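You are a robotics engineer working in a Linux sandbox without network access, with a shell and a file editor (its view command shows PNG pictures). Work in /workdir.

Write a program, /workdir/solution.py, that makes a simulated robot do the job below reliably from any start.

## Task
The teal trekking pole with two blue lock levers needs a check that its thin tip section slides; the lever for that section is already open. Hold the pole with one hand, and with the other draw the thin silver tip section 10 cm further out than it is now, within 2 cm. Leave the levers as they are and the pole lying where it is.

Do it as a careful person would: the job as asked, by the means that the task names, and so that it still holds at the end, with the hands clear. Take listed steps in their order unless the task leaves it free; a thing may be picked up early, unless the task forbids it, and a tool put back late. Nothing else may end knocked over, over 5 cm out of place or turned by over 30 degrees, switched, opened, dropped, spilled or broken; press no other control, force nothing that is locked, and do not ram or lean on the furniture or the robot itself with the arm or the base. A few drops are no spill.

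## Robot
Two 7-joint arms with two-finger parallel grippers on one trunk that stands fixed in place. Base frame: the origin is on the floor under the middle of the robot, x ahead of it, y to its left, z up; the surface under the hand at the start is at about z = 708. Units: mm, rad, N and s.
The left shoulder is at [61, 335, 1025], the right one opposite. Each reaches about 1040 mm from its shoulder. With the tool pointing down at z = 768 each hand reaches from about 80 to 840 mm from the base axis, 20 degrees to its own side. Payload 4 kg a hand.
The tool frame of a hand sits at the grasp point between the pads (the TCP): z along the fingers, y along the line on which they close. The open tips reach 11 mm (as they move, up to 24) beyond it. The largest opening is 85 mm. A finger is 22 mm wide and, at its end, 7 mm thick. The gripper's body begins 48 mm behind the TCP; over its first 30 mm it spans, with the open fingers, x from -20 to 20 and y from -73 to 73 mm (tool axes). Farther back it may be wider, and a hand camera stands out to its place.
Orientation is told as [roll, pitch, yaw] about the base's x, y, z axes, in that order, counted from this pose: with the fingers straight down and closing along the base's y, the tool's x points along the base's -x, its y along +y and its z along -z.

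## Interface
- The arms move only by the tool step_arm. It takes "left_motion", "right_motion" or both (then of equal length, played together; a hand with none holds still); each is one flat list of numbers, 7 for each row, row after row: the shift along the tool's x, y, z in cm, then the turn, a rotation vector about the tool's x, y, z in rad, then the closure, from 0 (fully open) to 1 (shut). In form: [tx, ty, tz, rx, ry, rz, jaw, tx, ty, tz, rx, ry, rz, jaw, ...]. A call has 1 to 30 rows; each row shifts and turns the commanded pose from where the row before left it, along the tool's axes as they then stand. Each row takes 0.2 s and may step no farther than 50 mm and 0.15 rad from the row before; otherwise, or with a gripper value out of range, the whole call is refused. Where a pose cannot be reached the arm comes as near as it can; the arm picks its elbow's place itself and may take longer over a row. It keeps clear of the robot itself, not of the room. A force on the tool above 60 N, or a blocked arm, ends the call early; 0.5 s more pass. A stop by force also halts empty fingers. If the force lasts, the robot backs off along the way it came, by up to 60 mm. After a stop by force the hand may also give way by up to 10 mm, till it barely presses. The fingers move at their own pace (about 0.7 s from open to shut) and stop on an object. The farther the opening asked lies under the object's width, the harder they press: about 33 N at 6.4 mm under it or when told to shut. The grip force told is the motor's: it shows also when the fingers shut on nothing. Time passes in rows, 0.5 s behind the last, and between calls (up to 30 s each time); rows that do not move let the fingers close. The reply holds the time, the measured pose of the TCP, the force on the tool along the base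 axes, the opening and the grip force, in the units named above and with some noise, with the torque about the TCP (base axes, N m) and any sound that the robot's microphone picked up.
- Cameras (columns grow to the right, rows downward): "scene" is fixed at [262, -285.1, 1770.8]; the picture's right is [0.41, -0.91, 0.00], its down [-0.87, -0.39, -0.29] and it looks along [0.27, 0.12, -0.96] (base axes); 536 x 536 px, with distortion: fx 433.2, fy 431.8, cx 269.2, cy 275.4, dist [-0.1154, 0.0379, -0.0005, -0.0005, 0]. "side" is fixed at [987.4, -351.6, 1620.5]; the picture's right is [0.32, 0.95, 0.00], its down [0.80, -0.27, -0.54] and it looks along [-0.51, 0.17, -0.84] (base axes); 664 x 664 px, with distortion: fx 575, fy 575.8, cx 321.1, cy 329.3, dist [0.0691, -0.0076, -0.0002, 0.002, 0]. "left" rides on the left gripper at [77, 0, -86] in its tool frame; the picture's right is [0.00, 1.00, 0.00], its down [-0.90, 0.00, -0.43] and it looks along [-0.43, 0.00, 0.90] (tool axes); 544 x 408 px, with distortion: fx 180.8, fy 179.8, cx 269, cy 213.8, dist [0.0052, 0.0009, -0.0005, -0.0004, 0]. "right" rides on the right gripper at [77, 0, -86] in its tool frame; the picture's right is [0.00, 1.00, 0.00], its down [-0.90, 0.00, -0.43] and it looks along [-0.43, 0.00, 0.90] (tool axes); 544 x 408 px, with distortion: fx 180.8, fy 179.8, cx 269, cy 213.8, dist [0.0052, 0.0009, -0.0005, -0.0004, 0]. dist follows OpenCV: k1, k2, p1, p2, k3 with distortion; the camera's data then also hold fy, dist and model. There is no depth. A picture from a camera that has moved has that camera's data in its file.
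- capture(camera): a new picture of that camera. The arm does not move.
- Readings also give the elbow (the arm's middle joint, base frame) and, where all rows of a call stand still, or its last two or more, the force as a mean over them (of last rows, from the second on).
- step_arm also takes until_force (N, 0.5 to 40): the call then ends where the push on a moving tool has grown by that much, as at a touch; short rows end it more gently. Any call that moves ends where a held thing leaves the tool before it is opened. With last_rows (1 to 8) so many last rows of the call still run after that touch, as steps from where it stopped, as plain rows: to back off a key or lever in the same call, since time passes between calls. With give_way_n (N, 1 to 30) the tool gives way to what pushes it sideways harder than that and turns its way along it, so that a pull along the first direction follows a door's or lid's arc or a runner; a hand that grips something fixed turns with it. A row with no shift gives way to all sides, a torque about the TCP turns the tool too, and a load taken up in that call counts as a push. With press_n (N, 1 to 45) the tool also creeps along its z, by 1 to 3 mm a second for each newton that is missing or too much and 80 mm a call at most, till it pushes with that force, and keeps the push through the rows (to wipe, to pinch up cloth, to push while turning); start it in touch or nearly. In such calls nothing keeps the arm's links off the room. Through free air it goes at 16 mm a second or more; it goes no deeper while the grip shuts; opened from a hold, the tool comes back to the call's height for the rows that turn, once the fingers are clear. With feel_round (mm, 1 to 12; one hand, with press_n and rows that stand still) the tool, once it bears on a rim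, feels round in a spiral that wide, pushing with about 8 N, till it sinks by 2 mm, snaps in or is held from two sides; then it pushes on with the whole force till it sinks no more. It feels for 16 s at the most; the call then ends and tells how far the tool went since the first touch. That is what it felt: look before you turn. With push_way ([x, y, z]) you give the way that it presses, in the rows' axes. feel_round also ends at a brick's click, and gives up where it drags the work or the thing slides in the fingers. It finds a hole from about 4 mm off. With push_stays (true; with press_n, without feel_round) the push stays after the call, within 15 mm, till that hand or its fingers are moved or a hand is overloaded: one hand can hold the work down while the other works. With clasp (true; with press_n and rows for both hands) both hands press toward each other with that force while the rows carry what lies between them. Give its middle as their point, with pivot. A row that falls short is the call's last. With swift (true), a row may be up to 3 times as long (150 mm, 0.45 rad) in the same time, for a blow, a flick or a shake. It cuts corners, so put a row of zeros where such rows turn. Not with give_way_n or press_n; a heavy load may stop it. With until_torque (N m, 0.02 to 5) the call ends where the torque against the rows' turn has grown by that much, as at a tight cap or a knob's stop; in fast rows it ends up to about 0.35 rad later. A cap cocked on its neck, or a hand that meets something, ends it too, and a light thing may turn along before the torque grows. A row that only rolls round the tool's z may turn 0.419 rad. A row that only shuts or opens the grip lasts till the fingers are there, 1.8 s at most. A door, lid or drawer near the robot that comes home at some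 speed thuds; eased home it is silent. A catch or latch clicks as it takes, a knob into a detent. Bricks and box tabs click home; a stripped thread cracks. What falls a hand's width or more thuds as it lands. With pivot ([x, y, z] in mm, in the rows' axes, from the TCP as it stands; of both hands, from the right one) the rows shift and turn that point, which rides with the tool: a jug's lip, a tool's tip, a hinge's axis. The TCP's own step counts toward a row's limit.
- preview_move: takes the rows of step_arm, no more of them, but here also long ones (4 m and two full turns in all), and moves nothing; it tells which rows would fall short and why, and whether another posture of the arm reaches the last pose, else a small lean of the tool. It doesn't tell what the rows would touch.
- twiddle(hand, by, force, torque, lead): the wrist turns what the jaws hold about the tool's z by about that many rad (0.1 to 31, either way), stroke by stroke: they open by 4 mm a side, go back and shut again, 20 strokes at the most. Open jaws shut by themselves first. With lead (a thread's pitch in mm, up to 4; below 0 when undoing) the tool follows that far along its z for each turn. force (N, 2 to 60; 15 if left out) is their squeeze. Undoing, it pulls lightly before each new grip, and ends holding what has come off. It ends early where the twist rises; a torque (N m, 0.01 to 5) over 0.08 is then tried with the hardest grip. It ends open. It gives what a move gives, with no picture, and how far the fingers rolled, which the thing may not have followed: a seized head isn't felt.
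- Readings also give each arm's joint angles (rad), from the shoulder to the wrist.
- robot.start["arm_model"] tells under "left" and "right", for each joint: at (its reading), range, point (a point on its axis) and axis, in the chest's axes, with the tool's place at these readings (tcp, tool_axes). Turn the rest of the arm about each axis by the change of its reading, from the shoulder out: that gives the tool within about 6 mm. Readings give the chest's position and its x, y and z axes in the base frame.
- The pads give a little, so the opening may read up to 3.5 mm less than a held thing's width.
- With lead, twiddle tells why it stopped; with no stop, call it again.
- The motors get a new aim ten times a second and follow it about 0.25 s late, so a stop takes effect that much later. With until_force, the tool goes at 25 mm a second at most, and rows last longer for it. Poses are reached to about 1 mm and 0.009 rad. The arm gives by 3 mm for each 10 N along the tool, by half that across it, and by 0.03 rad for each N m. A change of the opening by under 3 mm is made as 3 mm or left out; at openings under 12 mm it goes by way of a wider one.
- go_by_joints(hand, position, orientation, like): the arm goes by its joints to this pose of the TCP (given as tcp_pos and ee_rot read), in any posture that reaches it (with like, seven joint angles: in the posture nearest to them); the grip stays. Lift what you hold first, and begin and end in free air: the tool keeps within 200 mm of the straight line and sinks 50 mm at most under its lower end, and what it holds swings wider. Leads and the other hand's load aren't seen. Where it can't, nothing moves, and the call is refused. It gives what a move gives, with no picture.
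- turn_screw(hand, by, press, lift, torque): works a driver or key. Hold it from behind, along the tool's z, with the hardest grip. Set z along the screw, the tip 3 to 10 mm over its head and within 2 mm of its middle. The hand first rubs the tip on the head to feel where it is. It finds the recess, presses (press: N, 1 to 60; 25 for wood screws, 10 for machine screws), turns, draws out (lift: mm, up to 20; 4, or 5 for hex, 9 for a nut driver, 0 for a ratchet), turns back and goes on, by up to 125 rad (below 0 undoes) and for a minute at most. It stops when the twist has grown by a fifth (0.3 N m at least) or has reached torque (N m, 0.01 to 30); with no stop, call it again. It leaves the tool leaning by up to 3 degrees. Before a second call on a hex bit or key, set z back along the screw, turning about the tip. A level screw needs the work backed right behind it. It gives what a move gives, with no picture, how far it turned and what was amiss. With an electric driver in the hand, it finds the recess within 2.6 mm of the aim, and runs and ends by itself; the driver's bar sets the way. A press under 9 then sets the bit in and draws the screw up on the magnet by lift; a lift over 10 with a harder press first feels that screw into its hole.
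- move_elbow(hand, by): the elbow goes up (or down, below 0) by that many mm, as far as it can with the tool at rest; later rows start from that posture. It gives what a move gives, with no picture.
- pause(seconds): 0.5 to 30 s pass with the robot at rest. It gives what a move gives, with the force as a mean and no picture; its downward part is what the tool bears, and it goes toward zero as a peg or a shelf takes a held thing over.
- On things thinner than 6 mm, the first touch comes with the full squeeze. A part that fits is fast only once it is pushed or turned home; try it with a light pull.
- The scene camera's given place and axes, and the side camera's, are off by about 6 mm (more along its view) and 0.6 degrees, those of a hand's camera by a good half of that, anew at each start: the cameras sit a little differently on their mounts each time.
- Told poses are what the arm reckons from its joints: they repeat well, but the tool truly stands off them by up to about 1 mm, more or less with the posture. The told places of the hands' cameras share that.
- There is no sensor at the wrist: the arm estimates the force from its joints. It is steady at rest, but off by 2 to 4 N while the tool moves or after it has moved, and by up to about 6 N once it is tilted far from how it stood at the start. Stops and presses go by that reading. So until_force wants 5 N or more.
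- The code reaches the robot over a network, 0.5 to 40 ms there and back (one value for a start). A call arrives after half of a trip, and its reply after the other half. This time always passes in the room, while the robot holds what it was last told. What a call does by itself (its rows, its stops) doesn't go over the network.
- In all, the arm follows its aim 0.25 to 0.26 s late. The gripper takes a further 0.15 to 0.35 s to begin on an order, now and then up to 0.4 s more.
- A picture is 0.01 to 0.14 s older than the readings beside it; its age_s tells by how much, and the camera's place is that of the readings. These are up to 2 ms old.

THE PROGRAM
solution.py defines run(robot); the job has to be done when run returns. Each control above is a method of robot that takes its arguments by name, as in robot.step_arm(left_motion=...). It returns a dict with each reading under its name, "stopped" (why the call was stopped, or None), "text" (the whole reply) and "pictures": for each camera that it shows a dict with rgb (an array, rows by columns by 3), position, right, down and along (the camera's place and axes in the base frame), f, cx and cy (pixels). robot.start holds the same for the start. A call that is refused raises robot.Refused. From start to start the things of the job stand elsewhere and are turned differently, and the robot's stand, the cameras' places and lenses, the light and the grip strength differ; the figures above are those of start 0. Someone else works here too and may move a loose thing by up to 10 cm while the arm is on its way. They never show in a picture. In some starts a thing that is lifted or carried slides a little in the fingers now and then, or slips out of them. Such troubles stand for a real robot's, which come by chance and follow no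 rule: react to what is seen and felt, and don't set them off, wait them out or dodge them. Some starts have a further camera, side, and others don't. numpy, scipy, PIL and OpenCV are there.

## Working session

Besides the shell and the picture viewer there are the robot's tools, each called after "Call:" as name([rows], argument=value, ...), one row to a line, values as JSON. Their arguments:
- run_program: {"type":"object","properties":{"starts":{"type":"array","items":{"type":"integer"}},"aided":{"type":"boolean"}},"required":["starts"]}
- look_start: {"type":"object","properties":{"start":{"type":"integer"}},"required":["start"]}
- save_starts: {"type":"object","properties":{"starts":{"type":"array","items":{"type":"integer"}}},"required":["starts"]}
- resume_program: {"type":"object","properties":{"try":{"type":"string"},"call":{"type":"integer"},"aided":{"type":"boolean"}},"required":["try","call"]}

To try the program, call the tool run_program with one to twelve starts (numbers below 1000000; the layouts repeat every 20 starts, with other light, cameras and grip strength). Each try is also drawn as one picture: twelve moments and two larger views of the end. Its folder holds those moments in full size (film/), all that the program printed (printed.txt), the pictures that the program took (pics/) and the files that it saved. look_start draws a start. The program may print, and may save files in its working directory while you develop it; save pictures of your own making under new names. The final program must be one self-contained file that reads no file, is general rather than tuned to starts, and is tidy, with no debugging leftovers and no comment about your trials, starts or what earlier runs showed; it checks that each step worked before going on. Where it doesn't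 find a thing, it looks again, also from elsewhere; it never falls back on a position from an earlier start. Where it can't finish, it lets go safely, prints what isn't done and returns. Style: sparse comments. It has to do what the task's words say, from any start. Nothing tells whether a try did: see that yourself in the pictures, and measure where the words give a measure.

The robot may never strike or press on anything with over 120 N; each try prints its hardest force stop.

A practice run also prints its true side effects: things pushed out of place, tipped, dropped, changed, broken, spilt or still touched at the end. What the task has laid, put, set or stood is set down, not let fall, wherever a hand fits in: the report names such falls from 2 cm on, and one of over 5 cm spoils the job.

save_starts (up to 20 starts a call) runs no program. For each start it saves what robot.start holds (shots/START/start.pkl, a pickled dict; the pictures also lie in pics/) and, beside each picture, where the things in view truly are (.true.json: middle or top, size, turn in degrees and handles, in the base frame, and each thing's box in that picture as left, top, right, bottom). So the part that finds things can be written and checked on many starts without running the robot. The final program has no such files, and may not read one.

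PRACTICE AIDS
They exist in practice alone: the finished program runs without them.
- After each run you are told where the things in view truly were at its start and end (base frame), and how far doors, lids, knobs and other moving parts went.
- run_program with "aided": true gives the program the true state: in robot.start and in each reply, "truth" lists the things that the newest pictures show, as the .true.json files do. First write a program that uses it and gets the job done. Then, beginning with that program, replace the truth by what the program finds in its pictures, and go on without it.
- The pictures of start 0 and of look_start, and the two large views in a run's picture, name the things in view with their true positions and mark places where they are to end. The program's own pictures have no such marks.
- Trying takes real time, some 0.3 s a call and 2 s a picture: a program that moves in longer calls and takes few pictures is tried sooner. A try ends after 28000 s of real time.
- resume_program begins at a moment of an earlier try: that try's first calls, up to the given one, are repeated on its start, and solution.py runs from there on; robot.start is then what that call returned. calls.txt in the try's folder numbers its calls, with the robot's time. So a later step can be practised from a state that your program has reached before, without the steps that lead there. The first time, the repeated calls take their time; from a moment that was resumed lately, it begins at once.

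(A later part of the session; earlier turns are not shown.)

View /workdir/runs/005_start38/film.png

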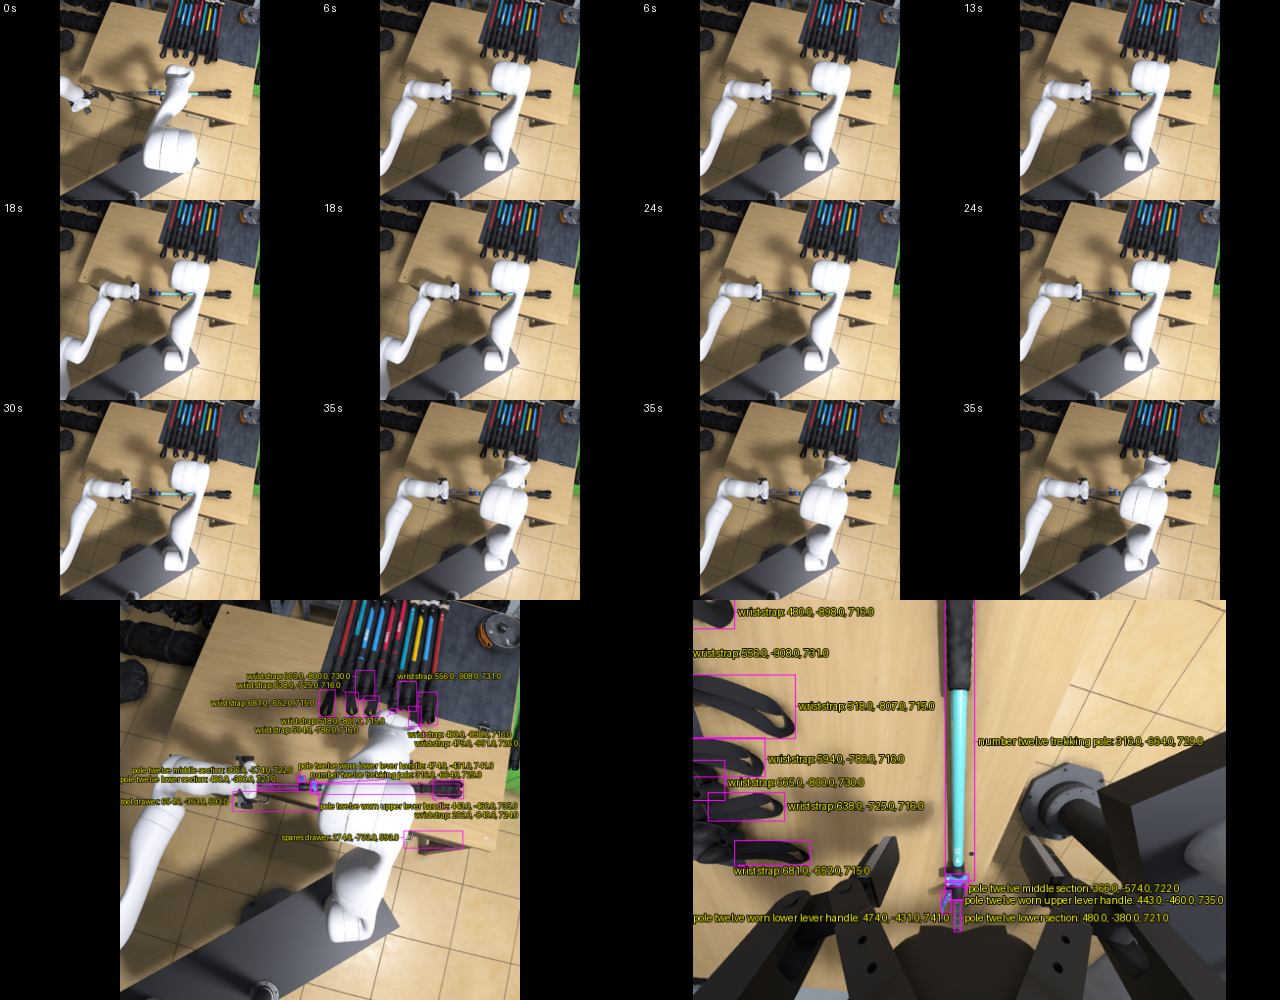

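```bash
cd /workdir; cut -c1-110 runs/005_start38/calls.txt
```

```text
1 2.8 s step_arm
2 2.8 s capture
3 2.8 s capture
4 4.0 s step_arm
5 6.5 s step_arm
6 9.7 s step_arm
7 10.4 s step_arm
8 10.5 s capture
9 10.5 s capture
10 11.2 s step_arm
11 12.6 s step_arm
12 12.6 s capture
13 13.8 s step_arm
14 15.2 s step_arm
15 18.1 s step_arm
16 19.4 s step_arm
17 24.1 s step_arm
18 24.8 s step_arm
19 26.0 s step_arm
20 27.4 s step_arm
21 28.8 s step_arm
22 28.8 s capture
23 30.1 s step_arm
24 30.1 s capture
25 31.1 s step_arm
26 32.4 s step_arm
27 34.1 s step_arm
28 35.5 s step_arm
29 35.5 s capture
```

Call:
run_program(starts=[40,41,42,43,44,45,46,47,48,49])

```text
start 40: the program ran to its end; ended at 41 s after 30 calls; force stops 0; side effects: none; picture: runs/006_start40/film.png
truly, at the start (base frame, mm): number twelve trekking pole middle [550.0, -391.0, 728.0], turned 81.0 degrees; pole twelve lower section middle [583.0, -165.0, 721.0], slid to 100.0 (shut 0.0, open 330.0); pole twelve middle section middle [563.0, -289.0, 722.0], slid to 0.0 (shut 0.0, open 340.0); pole twelve worn upper lever handle middle [593.0, -155.0, 735.0], turned to -0.0 degrees (shut 0.0, open 110.0); pole twelve worn lower lever handle middle [612.0, -116.0, 741.0], turned to 110.0 degrees (shut 0.0, open 110.0); wrist strap middle [511.0, -605.0, 723.0]; spares drawer middle [612.0, -275.0, 593.0], slid to 0.0 (shut 0.0, open 300.0)
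truly, at the end (base frame, mm): number twelve trekking pole middle [549.0, -390.0, 728.0], turned 80.0 degrees; pole twelve lower section middle [600.0, -67.0, 721.0], slid to 200.3 (shut 0.0, open 330.0); pole twelve middle section middle [563.0, -289.0, 722.0], slid to 0.0 (shut 0.0, open 340.0); pole twelve worn lower lever handle middle [612.0, -116.0, 741.0], turned to 110.0 degrees (shut 0.0, open 110.0); pole twelve worn upper lever handle middle [594.0, -155.0, 735.0], turned to -0.0 degrees (shut 0.0, open 110.0); spares drawer middle [612.0, -275.0, 593.0], slid to 0.0 (shut 0.0, open 300.0); wrist strap middle [864.0, -12.0, 716.0]; wrist strap middle [843.0, 71.0, 715.0]; wrist strap middle [837.0, -155.0, 715.0]; wrist strap middle [876.0, -86.0, 716.0]; wrist strap middle [509.0, -604.0, 723.0]; wrist strap middle [874.0, -245.0, 716.0]; wrist strap middle [936.0, -45.0, 730.0]; wrist strap middle [931.0, 32.0, 730.0]; wrist strap middle [911.0, -284.0, 726.0]; wrist strap middle [934.0, -199.0, 731.0]
truly, parts that move: pole twelve lower section slides from 0 (shut) to 330 (open) mm: 100 at the start, 100 to 200.3 on the way, 200.3 at the end; pole twelve middle section slides from 0 (shut) to 340 (open) mm: 0 at the start, 0 to 0 on the way, 0 at the end; pole twelve worn upper lever handle turns from 0 (shut) to 110 (open) degrees: -0 at the start, -0 to -0 on the way, -0 at the end; pole twelve worn lower lever handle turns from 0 (shut) to 110 (open) degrees: 110 at the start, 110 to 110 on the way, 110 at the end; spares drawer slides from 0 (shut) to 300 (open) mm: 0 at the start, 0 to 0 on the way, 0 at the end; tool drawer slides from 0 (shut) to 300 (open) mm: 0 at the start, 0 to 0 on the way, 0 at the end
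Tip section drawn by 101 mm by the hands' travel, 100 mm by the pictures
Done: the tip section slides and is drawn out, and the hands are clear.

start 41: the program ran to its end; ended at 37 s after 29 calls; force stops 0; side effects: none; picture: runs/006_start41/film.png
truly, at the start (base frame, mm): number twelve trekking pole middle [745.0, -260.0, 729.0], turned 87.0 degrees; pole twelve lower section middle [753.0, -32.0, 721.0], slid to 100.0 (shut 0.0, open 330.0); tool drawer middle [662.0, 262.0, 593.0], slid to 0.0 (shut 0.0, open 300.0); pole twelve worn lower lever handle middle [777.0, 20.0, 741.0], turned to 110.0 degrees (shut 0.0, open 110.0); pole twelve worn upper lever handle middle [762.0, -20.0, 735.0], turned to -0.0 degrees (shut 0.0, open 110.0); wrist strap middle [730.0, -477.0, 724.0]
truly, at the end (base frame, mm): number twelve trekking pole middle [745.0, -259.0, 729.0], turned 87.0 degrees; pole twelve lower section middle [760.0, 68.0, 721.0], slid to 200.5 (shut 0.0, open 330.0); pole twelve middle section middle [748.0, -157.0, 722.0], slid to 0.0 (shut 0.0, open 340.0); pole twelve worn lower lever handle middle [778.0, 20.0, 741.0], turned to 110.0 degrees (shut 0.0, open 110.0); pole twelve worn upper lever handle middle [763.0, -20.0, 735.0], turned to -0.0 degrees (shut 0.0, open 110.0); wrist strap middle [893.0, 71.0, 715.0]; wrist strap middle [887.0, -154.0, 715.0]; wrist strap middle [924.0, -245.0, 716.0]; wrist strap middle [914.0, -12.0, 716.0]; wrist strap middle [926.0, -86.0, 716.0]; wrist strap middle [985.0, -199.0, 731.0]; wrist strap middle [981.0, 32.0, 730.0]; wrist strap middle [961.0, -284.0, 726.0]; spares drawer middle [662.0, -275.0, 593.0], slid to 0.0 (shut 0.0, open 300.0); wrist strap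 middle [986.0, -45.0, 730.0]; tool drawer middle [662.0, 262.0, 593.0], slid to 0.0 (shut 0.0, open 300.0)
truly, parts that move: pole twelve lower section slides from 0 (shut) to 330 (open) mm: 100 at the start, 100 to 200.5 on the way, 200.5 at the end; tool drawer slides from 0 (shut) to 300 (open) mm: 0 at the start, 0 to 0 on the way, 0 at the end; pole twelve worn lower lever handle turns from 0 (shut) to 110 (open) degrees: 110 at the start, 110 to 110 on the way, 110 at the end; pole twelve worn upper lever handle turns from 0 (shut) to 110 (open) degrees: -0 at the start, -0 to -0 on the way, -0 at the end; pole twelve middle section slides from 0 (shut) to 340 (open) mm: 0 at the start, 0 to 0 on the way, 0 at the end; spares drawer slides from 0 (shut) to 300 (open) mm: 0 at the start, 0 to 0 on the way, 0 at the end
Tip section drawn by 101 mm by the hands' travel, 101 mm by the pictures
Done: the tip section slides and is drawn out, and the hands are clear.

start 42: the program ran to its end; ended at 42 s after 30 calls; force stops 0; side effects: none; picture: runs/006_start42/film.png
truly, at the start (base frame, mm): number twelve trekking pole middle [670.0, -101.0, 729.0], turned 73.0 degrees; pole twelve lower section middle [734.0, 118.0, 721.0], slid to 100.0 (shut 0.0, open 330.0); wrist strap middle [603.0, -307.0, 724.0]
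truly, at the end (base frame, mm): number twelve trekking pole middle [670.0, -101.0, 729.0], turned 73.0 degrees; pole twelve lower section middle [763.0, 214.0, 721.0], slid to 200.6 (shut 0.0, open 330.0); pole twelve worn lower lever handle middle [769.0, 163.0, 741.0], turned to 110.0 degrees (shut 0.0, open 110.0); pole twelve middle section middle [697.0, -2.0, 722.0], slid to 0.0 (shut 0.0, open 340.0); pole twelve worn upper lever handle middle [745.0, 127.0, 735.0], turned to -0.0 degrees (shut 0.0, open 110.0); wrist strap middle [893.0, -29.0, 715.0]; wrist strap middle [914.0, -112.0, 716.0]; wrist strap middle [603.0, -307.0, 724.0]; wrist strap middle [926.0, -186.0, 716.0]; wrist strap middle [981.0, -68.0, 730.0]; wrist strap middle [887.0, -255.0, 715.0]; wrist strap middle [986.0, -145.0, 730.0]; wrist strap middle [924.0, -345.0, 716.0]; wrist strap middle [984.0, -299.0, 731.0]; wrist strap middle [1050.0, -222.0, 729.0]
truly, parts that move: pole twelve lower section slides from 0 (shut) to 330 (open) mm: 100 at the start, 100 to 200.6 on the way, 200.6 at the end; pole twelve worn lower lever handle turns from 0 (shut) to 110 (open) degrees: 110 at the start, 110 to 110 on the way, 110 at the end; pole twelve worn upper lever handle turns from 0 (shut) to 110 (open) degrees: -0 at the start, -0 to -0 on the way, -0 at the end; pole twelve middle section slides from 0 (shut) to 340 (open) mm: 0 at the start, 0 to 0 on the way, 0 at the end; tool drawer slides from 0 (shut) to 300 (open) mm: 0 at the start, 0 to 0 on the way, 0 at the end; spares drawer slides from 0 (shut) to 300 (open) mm: 0 at the start, 0 to 0 on the way, 0 at the end
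Tip section drawn by 100 mm by the hands' travel, 101 mm by the pictures
Done: the tip section slides and is drawn out, and the hands are clear.

start 43: the program ran to its end; ended at 43 s after 30 calls; force stops 0; side effects: none; picture: runs/006_start43/film.png
truly, at the start (base frame, mm): number twelve trekking pole middle [690.0, 59.0, 729.0], turned -82.0 degrees; pole twelve lower section middle [724.0, -167.0, 721.0], slid to 100.0 (shut 0.0, open 330.0); pole twelve worn lower lever handle middle [710.0, -222.0, 741.0], turned to 110.0 degrees (shut 0.0, open 110.0); pole twelve middle section middle [707.0, -43.0, 722.0], slid to 0.0 (shut 0.0, open 340.0)
truly, at the end (base frame, mm): number twelve trekking pole middle [688.0, 58.0, 729.0], turned -82.0 degrees; pole twelve lower section middle [734.0, -267.0, 721.0], slid to 200.6 (shut 0.0, open 330.0); pole twelve worn lower lever handle middle [708.0, -223.0, 741.0], turned to 110.0 degrees (shut 0.0, open 110.0); pole twelve middle section middle [704.0, -43.0, 722.0], slid to 0.0 (shut 0.0, open 340.0); pole twelve worn upper lever handle middle [714.0, -181.0, 735.0], turned to -0.0 degrees (shut 0.0, open 110.0); wrist strap middle [937.0, -205.0, 715.0]; spares drawer middle [712.0, -325.0, 593.0], slid to 0.0 (shut 0.0, open 300.0); wrist strap middle [974.0, -296.0, 716.0]; wrist strap middle [943.0, 21.0, 715.0]; wrist strap middle [964.0, -62.0, 716.0]; wrist strap middle [662.0, 274.0, 724.0]; wrist strap middle [1011.0, -334.0, 726.0]; wrist strap middle [976.0, -136.0, 716.0]; wrist strap middle [1034.0, -249.0, 731.0]; tool drawer middle [712.0, 212.0, 593.0], slid to 0.0 (shut 0.0, open 300.0); wrist strap middle [1031.0, -18.0, 730.0]
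truly, parts that move: pole twelve lower section slides from 0 (shut) to 330 (open) mm: 100 at the start, 100 to 200.6 on the way, 200.6 at the end; pole twelve worn lower lever handle turns from 0 (shut) to 110 (open) degrees: 110 at the start, 110 to 110 on the way, 110 at the end; pole twelve middle section slides from 0 (shut) to 340 (open) mm: 0 at the start, 0 to 0 on the way, 0 at the end; pole twelve worn upper lever handle turns from 0 (shut) to 110 (open) degrees: -0 at the start, -0 to -0 on the way, -0 at the end; spares drawer slides from 0 (shut) to 300 (open) mm: 0 at the start, 0 to 0 on the way, 0 at the end; tool drawer slides from 0 (shut) to 300 (open) mm: 0 at the start, 0 to 0 on the way, 0 at the end
Tip section drawn by 101 mm by the hands' travel, 100 mm by the pictures
Done: the tip section slides and is drawn out, and the hands are clear.

start 44: the program ran to its end; ended at 42 s after 30 calls; force stops 0; side effects: none; picture: runs/006_start44/film.png
truly, at the start (base frame, mm): number twelve trekking pole middle [694.0, -324.0, 729.0], turned 100.0 degrees; pole twelve lower section middle [652.0, -101.0, 721.0], slid to 100.0 (shut 0.0, open 330.0); pole twelve middle section middle [674.0, -224.0, 722.0], slid to 0.0 (shut 0.0, open 340.0); pole twelve worn upper lever handle middle [658.0, -87.0, 735.0], turned to -0.0 degrees (shut 0.0, open 110.0); pole twelve worn lower lever handle middle [663.0, -44.0, 741.0], turned to 110.0 degrees (shut 0.0, open 110.0); tool drawer middle [662.0, 212.0, 593.0], slid to 0.0 (shut 0.0, open 300.0)
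truly, at the end (base frame, mm): number twelve trekking pole middle [695.0, -324.0, 729.0], turned 100.0 degrees; pole twelve lower section middle [634.0, -2.0, 721.0], slid to 200.3 (shut 0.0, open 330.0); pole twelve middle section middle [674.0, -224.0, 722.0], slid to 0.0 (shut 0.0, open 340.0); pole twelve worn lower lever handle middle [663.0, -45.0, 741.0], turned to 110.0 degrees (shut 0.0, open 110.0); pole twelve worn upper lever handle middle [658.0, -87.0, 735.0], turned to -0.0 degrees (shut 0.0, open 110.0); wrist strap middle [887.0, -204.0, 715.0]; spares drawer middle [662.0, -325.0, 593.0], slid to 0.0 (shut 0.0, open 300.0); wrist strap middle [924.0, -295.0, 716.0]; wrist strap middle [893.0, 21.0, 715.0]; wrist strap middle [926.0, -136.0, 716.0]; wrist strap middle [961.0, -334.0, 726.0]; wrist strap middle [914.0, -62.0, 716.0]; tool drawer middle [662.0, 212.0, 593.0], slid to 0.0 (shut 0.0, open 300.0); wrist strap middle [730.0, -539.0, 724.0]; wrist strap middle [985.0, -249.0, 731.0]; wrist strap middle [986.0, -95.0, 730.0]
truly, parts that move: pole twelve lower section slides from 0 (shut) to 330 (open) mm: 100 at the start, 100 to 200.3 on the way, 200.3 at the end; pole twelve middle section slides from 0 (shut) to 340 (open) mm: 0 at the start, 0 to 0 on the way, 0 at the end; pole twelve worn upper lever handle turns from 0 (shut) to 110 (open) degrees: -0 at the start, -0 to -0 on the way, -0 at the end; pole twelve worn lower lever handle turns from 0 (shut) to 110 (open) degrees: 110 at the start, 110 to 110 on the way, 110 at the end; tool drawer slides from 0 (shut) to 300 (open) mm: 0 at the start, 0 to 0 on the way, 0 at the end; spares drawer slides from 0 (shut) to 300 (open) mm: 0 at the start, 0 to 0 on the way, 0 at the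 end
Tip section drawn by 101 mm by the hands' travel, 100 mm by the pictures
Done: the tip section slides and is drawn out, and the hands are clear.

start 45: the program ran to its end; ended at 42 s after 30 calls; force stops 0; side effects: none; picture: runs/006_start45/film.png
truly, at the start (base frame, mm): number twelve trekking pole middle [766.0, -267.0, 728.0], turned 99.0 degrees; pole twelve lower section middle [727.0, -43.0, 721.0], slid to 100.0 (shut 0.0, open 330.0); pole twelve middle section middle [747.0, -166.0, 722.0], slid to 0.0 (shut 0.0, open 340.0); pole twelve worn upper lever handle middle [734.0, -29.0, 735.0], turned to -0.0 degrees (shut 0.0, open 110.0); pole twelve worn lower lever handle middle [739.0, 13.0, 741.0], turned to 110.0 degrees (shut 0.0, open 110.0); tool drawer middle [601.0, -88.0, 593.0], slid to 0.0 (shut 0.0, open 300.0)
truly, at the end (base frame, mm): number twelve trekking pole middle [765.0, -267.0, 728.0], turned 99.0 degrees; pole twelve lower section middle [711.0, 56.0, 721.0], slid to 200.3 (shut 0.0, open 330.0); pole twelve middle section middle [746.0, -166.0, 722.0], slid to 0.0 (shut 0.0, open 340.0); pole twelve worn lower lever handle middle [738.0, 13.0, 741.0], turned to 110.0 degrees (shut 0.0, open 110.0); pole twelve worn upper lever handle middle [732.0, -29.0, 735.0], turned to -0.0 degrees (shut 0.0, open 110.0); wrist strap middle [899.0, -61.0, 715.0]; wrist strap middle [973.0, -105.0, 716.0]; tool drawer middle [601.0, -88.0, 593.0], slid to 0.0 (shut 0.0, open 300.0); wrist strap middle [989.0, -25.0, 730.0]; wrist strap middle [1034.0, -148.0, 716.0]; wrist strap middle [795.0, -483.0, 722.0]; wrist strap middle [1054.0, -224.0, 715.0]; wrist strap middle [1047.0, -77.0, 730.0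]; number one trekking pole middle [1103.0, 148.0, 732.0], turned 47.0 degrees; number two trekking pole middle [1133.0, 122.0, 732.0], turned 47.0 degrees; wrist strap middle [1155.0, -187.0, 731.0]
truly, parts that move: pole twelve lower section slides from 0 (shut) to 330 (open) mm: 100 at the start, 100 to 200.3 on the way, 200.3 at the end; pole twelve middle section slides from 0 (shut) to 340 (open) mm: 0 at the start, 0 to 0 on the way, 0 at the end; pole twelve worn upper lever handle turns from 0 (shut) to 110 (open) degrees: -0 at the start, -0 to -0 on the way, -0 at the end; pole twelve worn lower lever handle turns from 0 (shut) to 110 (open) degrees: 110 at the start, 110 to 110 on the way, 110 at the end; tool drawer slides from 0 (shut) to 300 (open) mm: 0 at the start, 0 to 0 on the way, 0 at the end
Tip section drawn by 100 mm by the hands' travel, 100 mm by the pictures
Done: the tip section slides and is drawn out, and the hands are clear.

start 46: the program ran to its end; ended at 43 s after 30 calls; force stops 0; side effects: none; picture: runs/006_start46/film.png
truly, at the start (base frame, mm): number twelve trekking pole middle [617.0, -101.0, 729.0], turned 79.0 degrees; pole twelve lower section middle [659.0, 122.0, 721.0], slid to 100.0 (shut 0.0, open 330.0); pole twelve middle section middle [634.0, 0.0, 722.0], slid to 0.0 (shut 0.0, open 340.0); wrist strap middle [571.0, -314.0, 724.0]; pole twelve worn upper lever handle middle [669.0, 133.0, 735.0], turned to -0.0 degrees (shut 0.0, open 110.0); pole twelve worn lower lever handle middle [689.0, 171.0, 741.0], turned to 110.0 degrees (shut 0.0, open 110.0); wrist strap middle [837.0, -204.0, 715.0]; wrist strap middle [843.0, 21.0, 715.0]; wrist strap middle [864.0, -62.0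, 716.0]; wrist strap middle [876.0, -136.0, 716.0]
truly, at the end (base frame, mm): number twelve trekking pole middle [619.0, -102.0, 729.0], turned 79.0 degrees; pole twelve lower section middle [680.0, 220.0, 721.0], slid to 200.0 (shut 0.0, open 330.0); pole twelve middle section middle [636.0, 0.0, 722.0], slid to 0.0 (shut 0.0, open 340.0); pole twelve worn lower lever handle middle [691.0, 170.0, 741.0], turned to 110.0 degrees (shut 0.0, open 110.0); pole twelve worn upper lever handle middle [671.0, 133.0, 735.0], turned to -0.0 degrees (shut 0.0, open 110.0); wrist strap middle [843.0, 21.0, 715.0]; wrist strap middle [864.0, -62.0, 716.0]; tool drawer middle [612.0, 212.0, 593.0], slid to 0.0 (shut 0.0, open 300.0); wrist strap middle [876.0, -136.0, 716.0]; wrist strap middle [837.0, -204.0, 715.0]; wrist strap middle [573.0, -314.0, 724.0]; wrist strap middle [931.0, -18.0, 730.0]; wrist strap middle [936.0, -95.0, 730.0]; wrist strap middle [874.0, -295.0, 716.0]; wrist strap middle [935.0, -249.0, 731.0]; spares drawer middle [612.0, -325.0, 593.0], slid to 0.0 (shut 0.0, open 300.0)
truly, parts that move: pole twelve lower section slides from 0 (shut) to 330 (open) mm: 100 at the start, 100 to 200 on the way, 200 at the end; pole twelve middle section slides from 0 (shut) to 340 (open) mm: 0 at the start, 0 to 0 on the way, 0 at the end; pole twelve worn upper lever handle turns from 0 (shut) to 110 (open) degrees: -0 at the start, -0 to -0 on the way, -0 at the end; pole twelve worn lower lever handle turns from 0 (shut) to 110 (open) degrees: 110 at the start, 110 to 110 on the way, 110 at the end; tool drawer slides from 0 (shut) to 300 (open) mm: 0 at the start, 0 to 0 on the way, 0 at the end; spares drawer slides from 0 (shut) to 300 (open) mm: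 0 at the start, 0 to 0 on the way, 0 at the end
Tip section drawn by 100 mm by the hands' travel, 100 mm by the pictures
Done: the tip section slides and is drawn out, and the hands are clear.

start 47: the program ran to its end; ended at 44 s after 30 calls; force stops 0; side effects: none; picture: runs/006_start47/film.png
truly, at the start (base frame, mm): number twelve trekking pole middle [634.0, -279.0, 729.0], turned 76.0 degrees; pole twelve lower section middle [685.0, -57.0, 721.0], slid to 100.0 (shut 0.0, open 330.0); pole twelve middle section middle [656.0, -179.0, 722.0], slid to 0.0 (shut 0.0, open 340.0); pole twelve worn upper lever handle middle [696.0, -47.0, 735.0], turned to -0.0 degrees (shut 0.0, open 110.0); pole twelve worn lower lever handle middle [718.0, -10.0, 741.0], turned to 110.0 degrees (shut 0.0, open 110.0); tool drawer middle [612.0, 162.0, 593.0], slid to 0.0 (shut 0.0, open 300.0); wrist strap middle [578.0, -489.0, 724.0]; wrist strap middle [837.0, -255.0, 715.0]
truly, at the end (base frame, mm): number twelve trekking pole middle [634.0, -279.0, 729.0], turned 76.0 degrees; pole twelve lower section middle [712.0, 39.0, 721.0], slid to 199.9 (shut 0.0, open 330.0); pole twelve middle section middle [656.0, -179.0, 722.0], slid to 0.0 (shut 0.0, open 340.0); pole twelve worn lower lever handle middle [720.0, -11.0, 741.0], turned to 110.0 degrees (shut 0.0, open 110.0); pole twelve worn upper lever handle middle [698.0, -48.0, 735.0], turned to -0.0 degrees (shut 0.0, open 110.0); wrist strap middle [843.0, -29.0, 715.0]; wrist strap middle [837.0, -255.0, 715.0]; wrist strap middle [876.0, -186.0, 716.0]; wrist strap middle [864.0, -112.0, 716.0]; wrist strap middle [931.0, -68.0, 730.0]; wrist strap middle [874.0, -345.0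, 716.0]; tool drawer middle [612.0, 162.0, 593.0], slid to 0.0 (shut 0.0, open 300.0); wrist strap middle [936.0, -145.0, 730.0]; spares drawer middle [612.0, -375.0, 593.0], slid to 0.0 (shut 0.0, open 300.0); wrist strap middle [577.0, -489.0, 724.0]; wrist strap middle [934.0, -299.0, 731.0]
truly, parts that move: pole twelve lower section slides from 0 (shut) to 330 (open) mm: 100 at the start, 100 to 199.9 on the way, 199.9 at the end; pole twelve middle section slides from 0 (shut) to 340 (open) mm: 0 at the start, 0 to 0 on the way, 0 at the end; pole twelve worn upper lever handle turns from 0 (shut) to 110 (open) degrees: -0 at the start, -0 to -0 on the way, -0 at the end; pole twelve worn lower lever handle turns from 0 (shut) to 110 (open) degrees: 110 at the start, 110 to 110 on the way, 110 at the end; tool drawer slides from 0 (shut) to 300 (open) mm: 0 at the start, 0 to 0 on the way, 0 at the end; spares drawer slides from 0 (shut) to 300 (open) mm: 0 at the start, 0 to 0 on the way, 0 at the end
Tip section drawn by 101 mm by the hands' travel, 101 mm by the pictures
Done: the tip section slides and is drawn out, and the hands are clear.

start 48: the program ran to its end; ended at 40 s after 29 calls; force stops 0; side effects: none; picture: runs/006_start48/film.png
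truly, at the start (base frame, mm): number twelve trekking pole middle [794.0, 195.0, 729.0], turned -132.0 degrees; pole twelve lower section middle [644.0, 24.0, 721.0], slid to 100.0 (shut 0.0, open 330.0); pole twelve worn lower lever handle middle [593.0, -2.0, 741.0], turned to 110.0 degrees (shut 0.0, open 110.0); pole twelve worn upper lever handle middle [630.0, 20.0, 735.0], turned to -0.0 degrees (shut 0.0, open 110.0); pole twelve upper thumb nut middle [624.0, 26.0, 711.0], turned -132.0 degrees
truly, at the end (base frame, mm): number twelve trekking pole middle [793.0, 196.0, 729.0], turned -132.0 degrees; pole twelve lower section middle [577.0, -50.0, 721.0], slid to 200.5 (shut 0.0, open 330.0); pole twelve middle section middle [727.0, 118.0, 722.0], slid to 0.0 (shut 0.0, open 340.0); pole twelve worn lower lever handle middle [593.0, -2.0, 741.0], turned to 110.0 degrees (shut 0.0, open 110.0); pole twelve worn upper lever handle middle [629.0, 21.0, 735.0], turned to -0.0 degrees (shut 0.0, open 110.0); spares drawer middle [804.0, 80.0, 593.0], slid to 0.0 (shut 0.0, open 300.0); wrist strap middle [940.0, 356.0, 724.0]; wrist strap middle [1048.0, 7.0, 715.0]; wrist strap middle [1010.0, -84.0, 716.0]; wrist strap middle [1009.0, -138.0, 726.0]; wrist strap middle [1124.0, 27.0, 716.0]; wrist strap middle [1086.0, -94.0, 731.0]
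truly, parts that move: pole twelve lower section slides from 0 (shut) to 330 (open) mm: 100 at the start, 100 to 200.5 on the way, 200.5 at the end; pole twelve worn lower lever handle turns from 0 (shut) to 110 (open) degrees: 110 at the start, 110 to 110 on the way, 110 at the end; pole twelve worn upper lever handle turns from 0 (shut) to 110 (open) degrees: -0 at the start, -0 to -0 on the way, -0 at the end; pole twelve middle section slides from 0 (shut) to 340 (open) mm: 0 at the start, 0 to 0 on the way, 0 at the end; spares drawer slides from 0 (shut) to 300 (open) mm: 0 at the start, 0 to 0 on the way, 0 at the end
Tip section drawn by 100 mm by the hands' travel, 100 mm by the pictures
Done: the tip section slides and is drawn out, and the hands are clear.

start 49: the program ran to its end; ended at 42 s after 29 calls; force stops 0; side effects: none; picture: runs/006_start49/film.png
truly, at the start (base frame, mm): number twelve trekking pole middle [538.0, -49.0, 729.0], turned 103.0 degrees; pole twelve lower section middle [483.0, 172.0, 721.0], slid to 100.0 (shut 0.0, open 330.0); pole twelve worn lower lever handle middle [491.0, 229.0, 741.0], turned to 110.0 degrees (shut 0.0, open 110.0); wrist strap middle [584.0, -261.0, 724.0]; pole twelve worn upper lever handle middle [489.0, 186.0, 735.0], turned to -0.0 degrees (shut 0.0, open 110.0)
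truly, at the end (base frame, mm): number twelve trekking pole middle [538.0, -49.0, 729.0], turned 103.0 degrees; pole twelve lower section middle [460.0, 268.0, 721.0], slid to 198.5 (shut 0.0, open 330.0); pole twelve middle section middle [511.0, 50.0, 722.0], slid to 0.0 (shut 0.0, open 340.0); pole twelve worn lower lever handle middle [490.0, 229.0, 741.0], turned to 110.0 degrees (shut 0.0, open 110.0); pole twelve worn upper lever handle middle [488.0, 186.0, 735.0], turned to -0.0 degrees (shut 0.0, open 110.0); tool drawer middle [612.0, 262.0, 593.0], slid to 0.0 (shut 0.0, open 300.0); wrist strap middle [585.0, -261.0, 724.0]; wrist strap middle [843.0, 71.0, 715.0]; wrist strap middle [864.0, -12.0, 716.0]; wrist strap middle [837.0, -155.0, 715.0]; wrist strap middle [876.0, -86.0, 716.0]; spares drawer middle [612.0, -275.0, 593.0], slid to 0.0 (shut 0.0, open 300.0); wrist strap middle [931.0, 32.0, 730.0]
truly, parts that move: pole twelve lower section slides from 0 (shut) to 330 (open) mm: 100 at the start, 100 to 198.5 on the way, 198.5 at the end; pole twelve worn lower lever handle turns from 0 (shut) to 110 (open) degrees: 110 at the start, 110 to 110 on the way, 110 at the end; pole twelve worn upper lever handle turns from 0 (shut) to 110 (open) degrees: -0 at the start, -0 to -0 on the way, -0 at the end; pole twelve middle section slides from 0 (shut) to 340 (open) mm: 0 at the start, 0 to 0 on the way, 0 at the end; tool drawer slides from 0 (shut) to 300 (open) mm: 0 at the start, 0 to 0 on the way, 0 at the end; spares drawer slides from 0 (shut) to 300 (open) mm: 0 at the start, 0 to 0 on the way, 0 at the end
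Tip section drawn by 98 mm by the hands' travel, 98 mm by the pictures
Done: the tip section slides and is drawn out, and the hands are clear.
```

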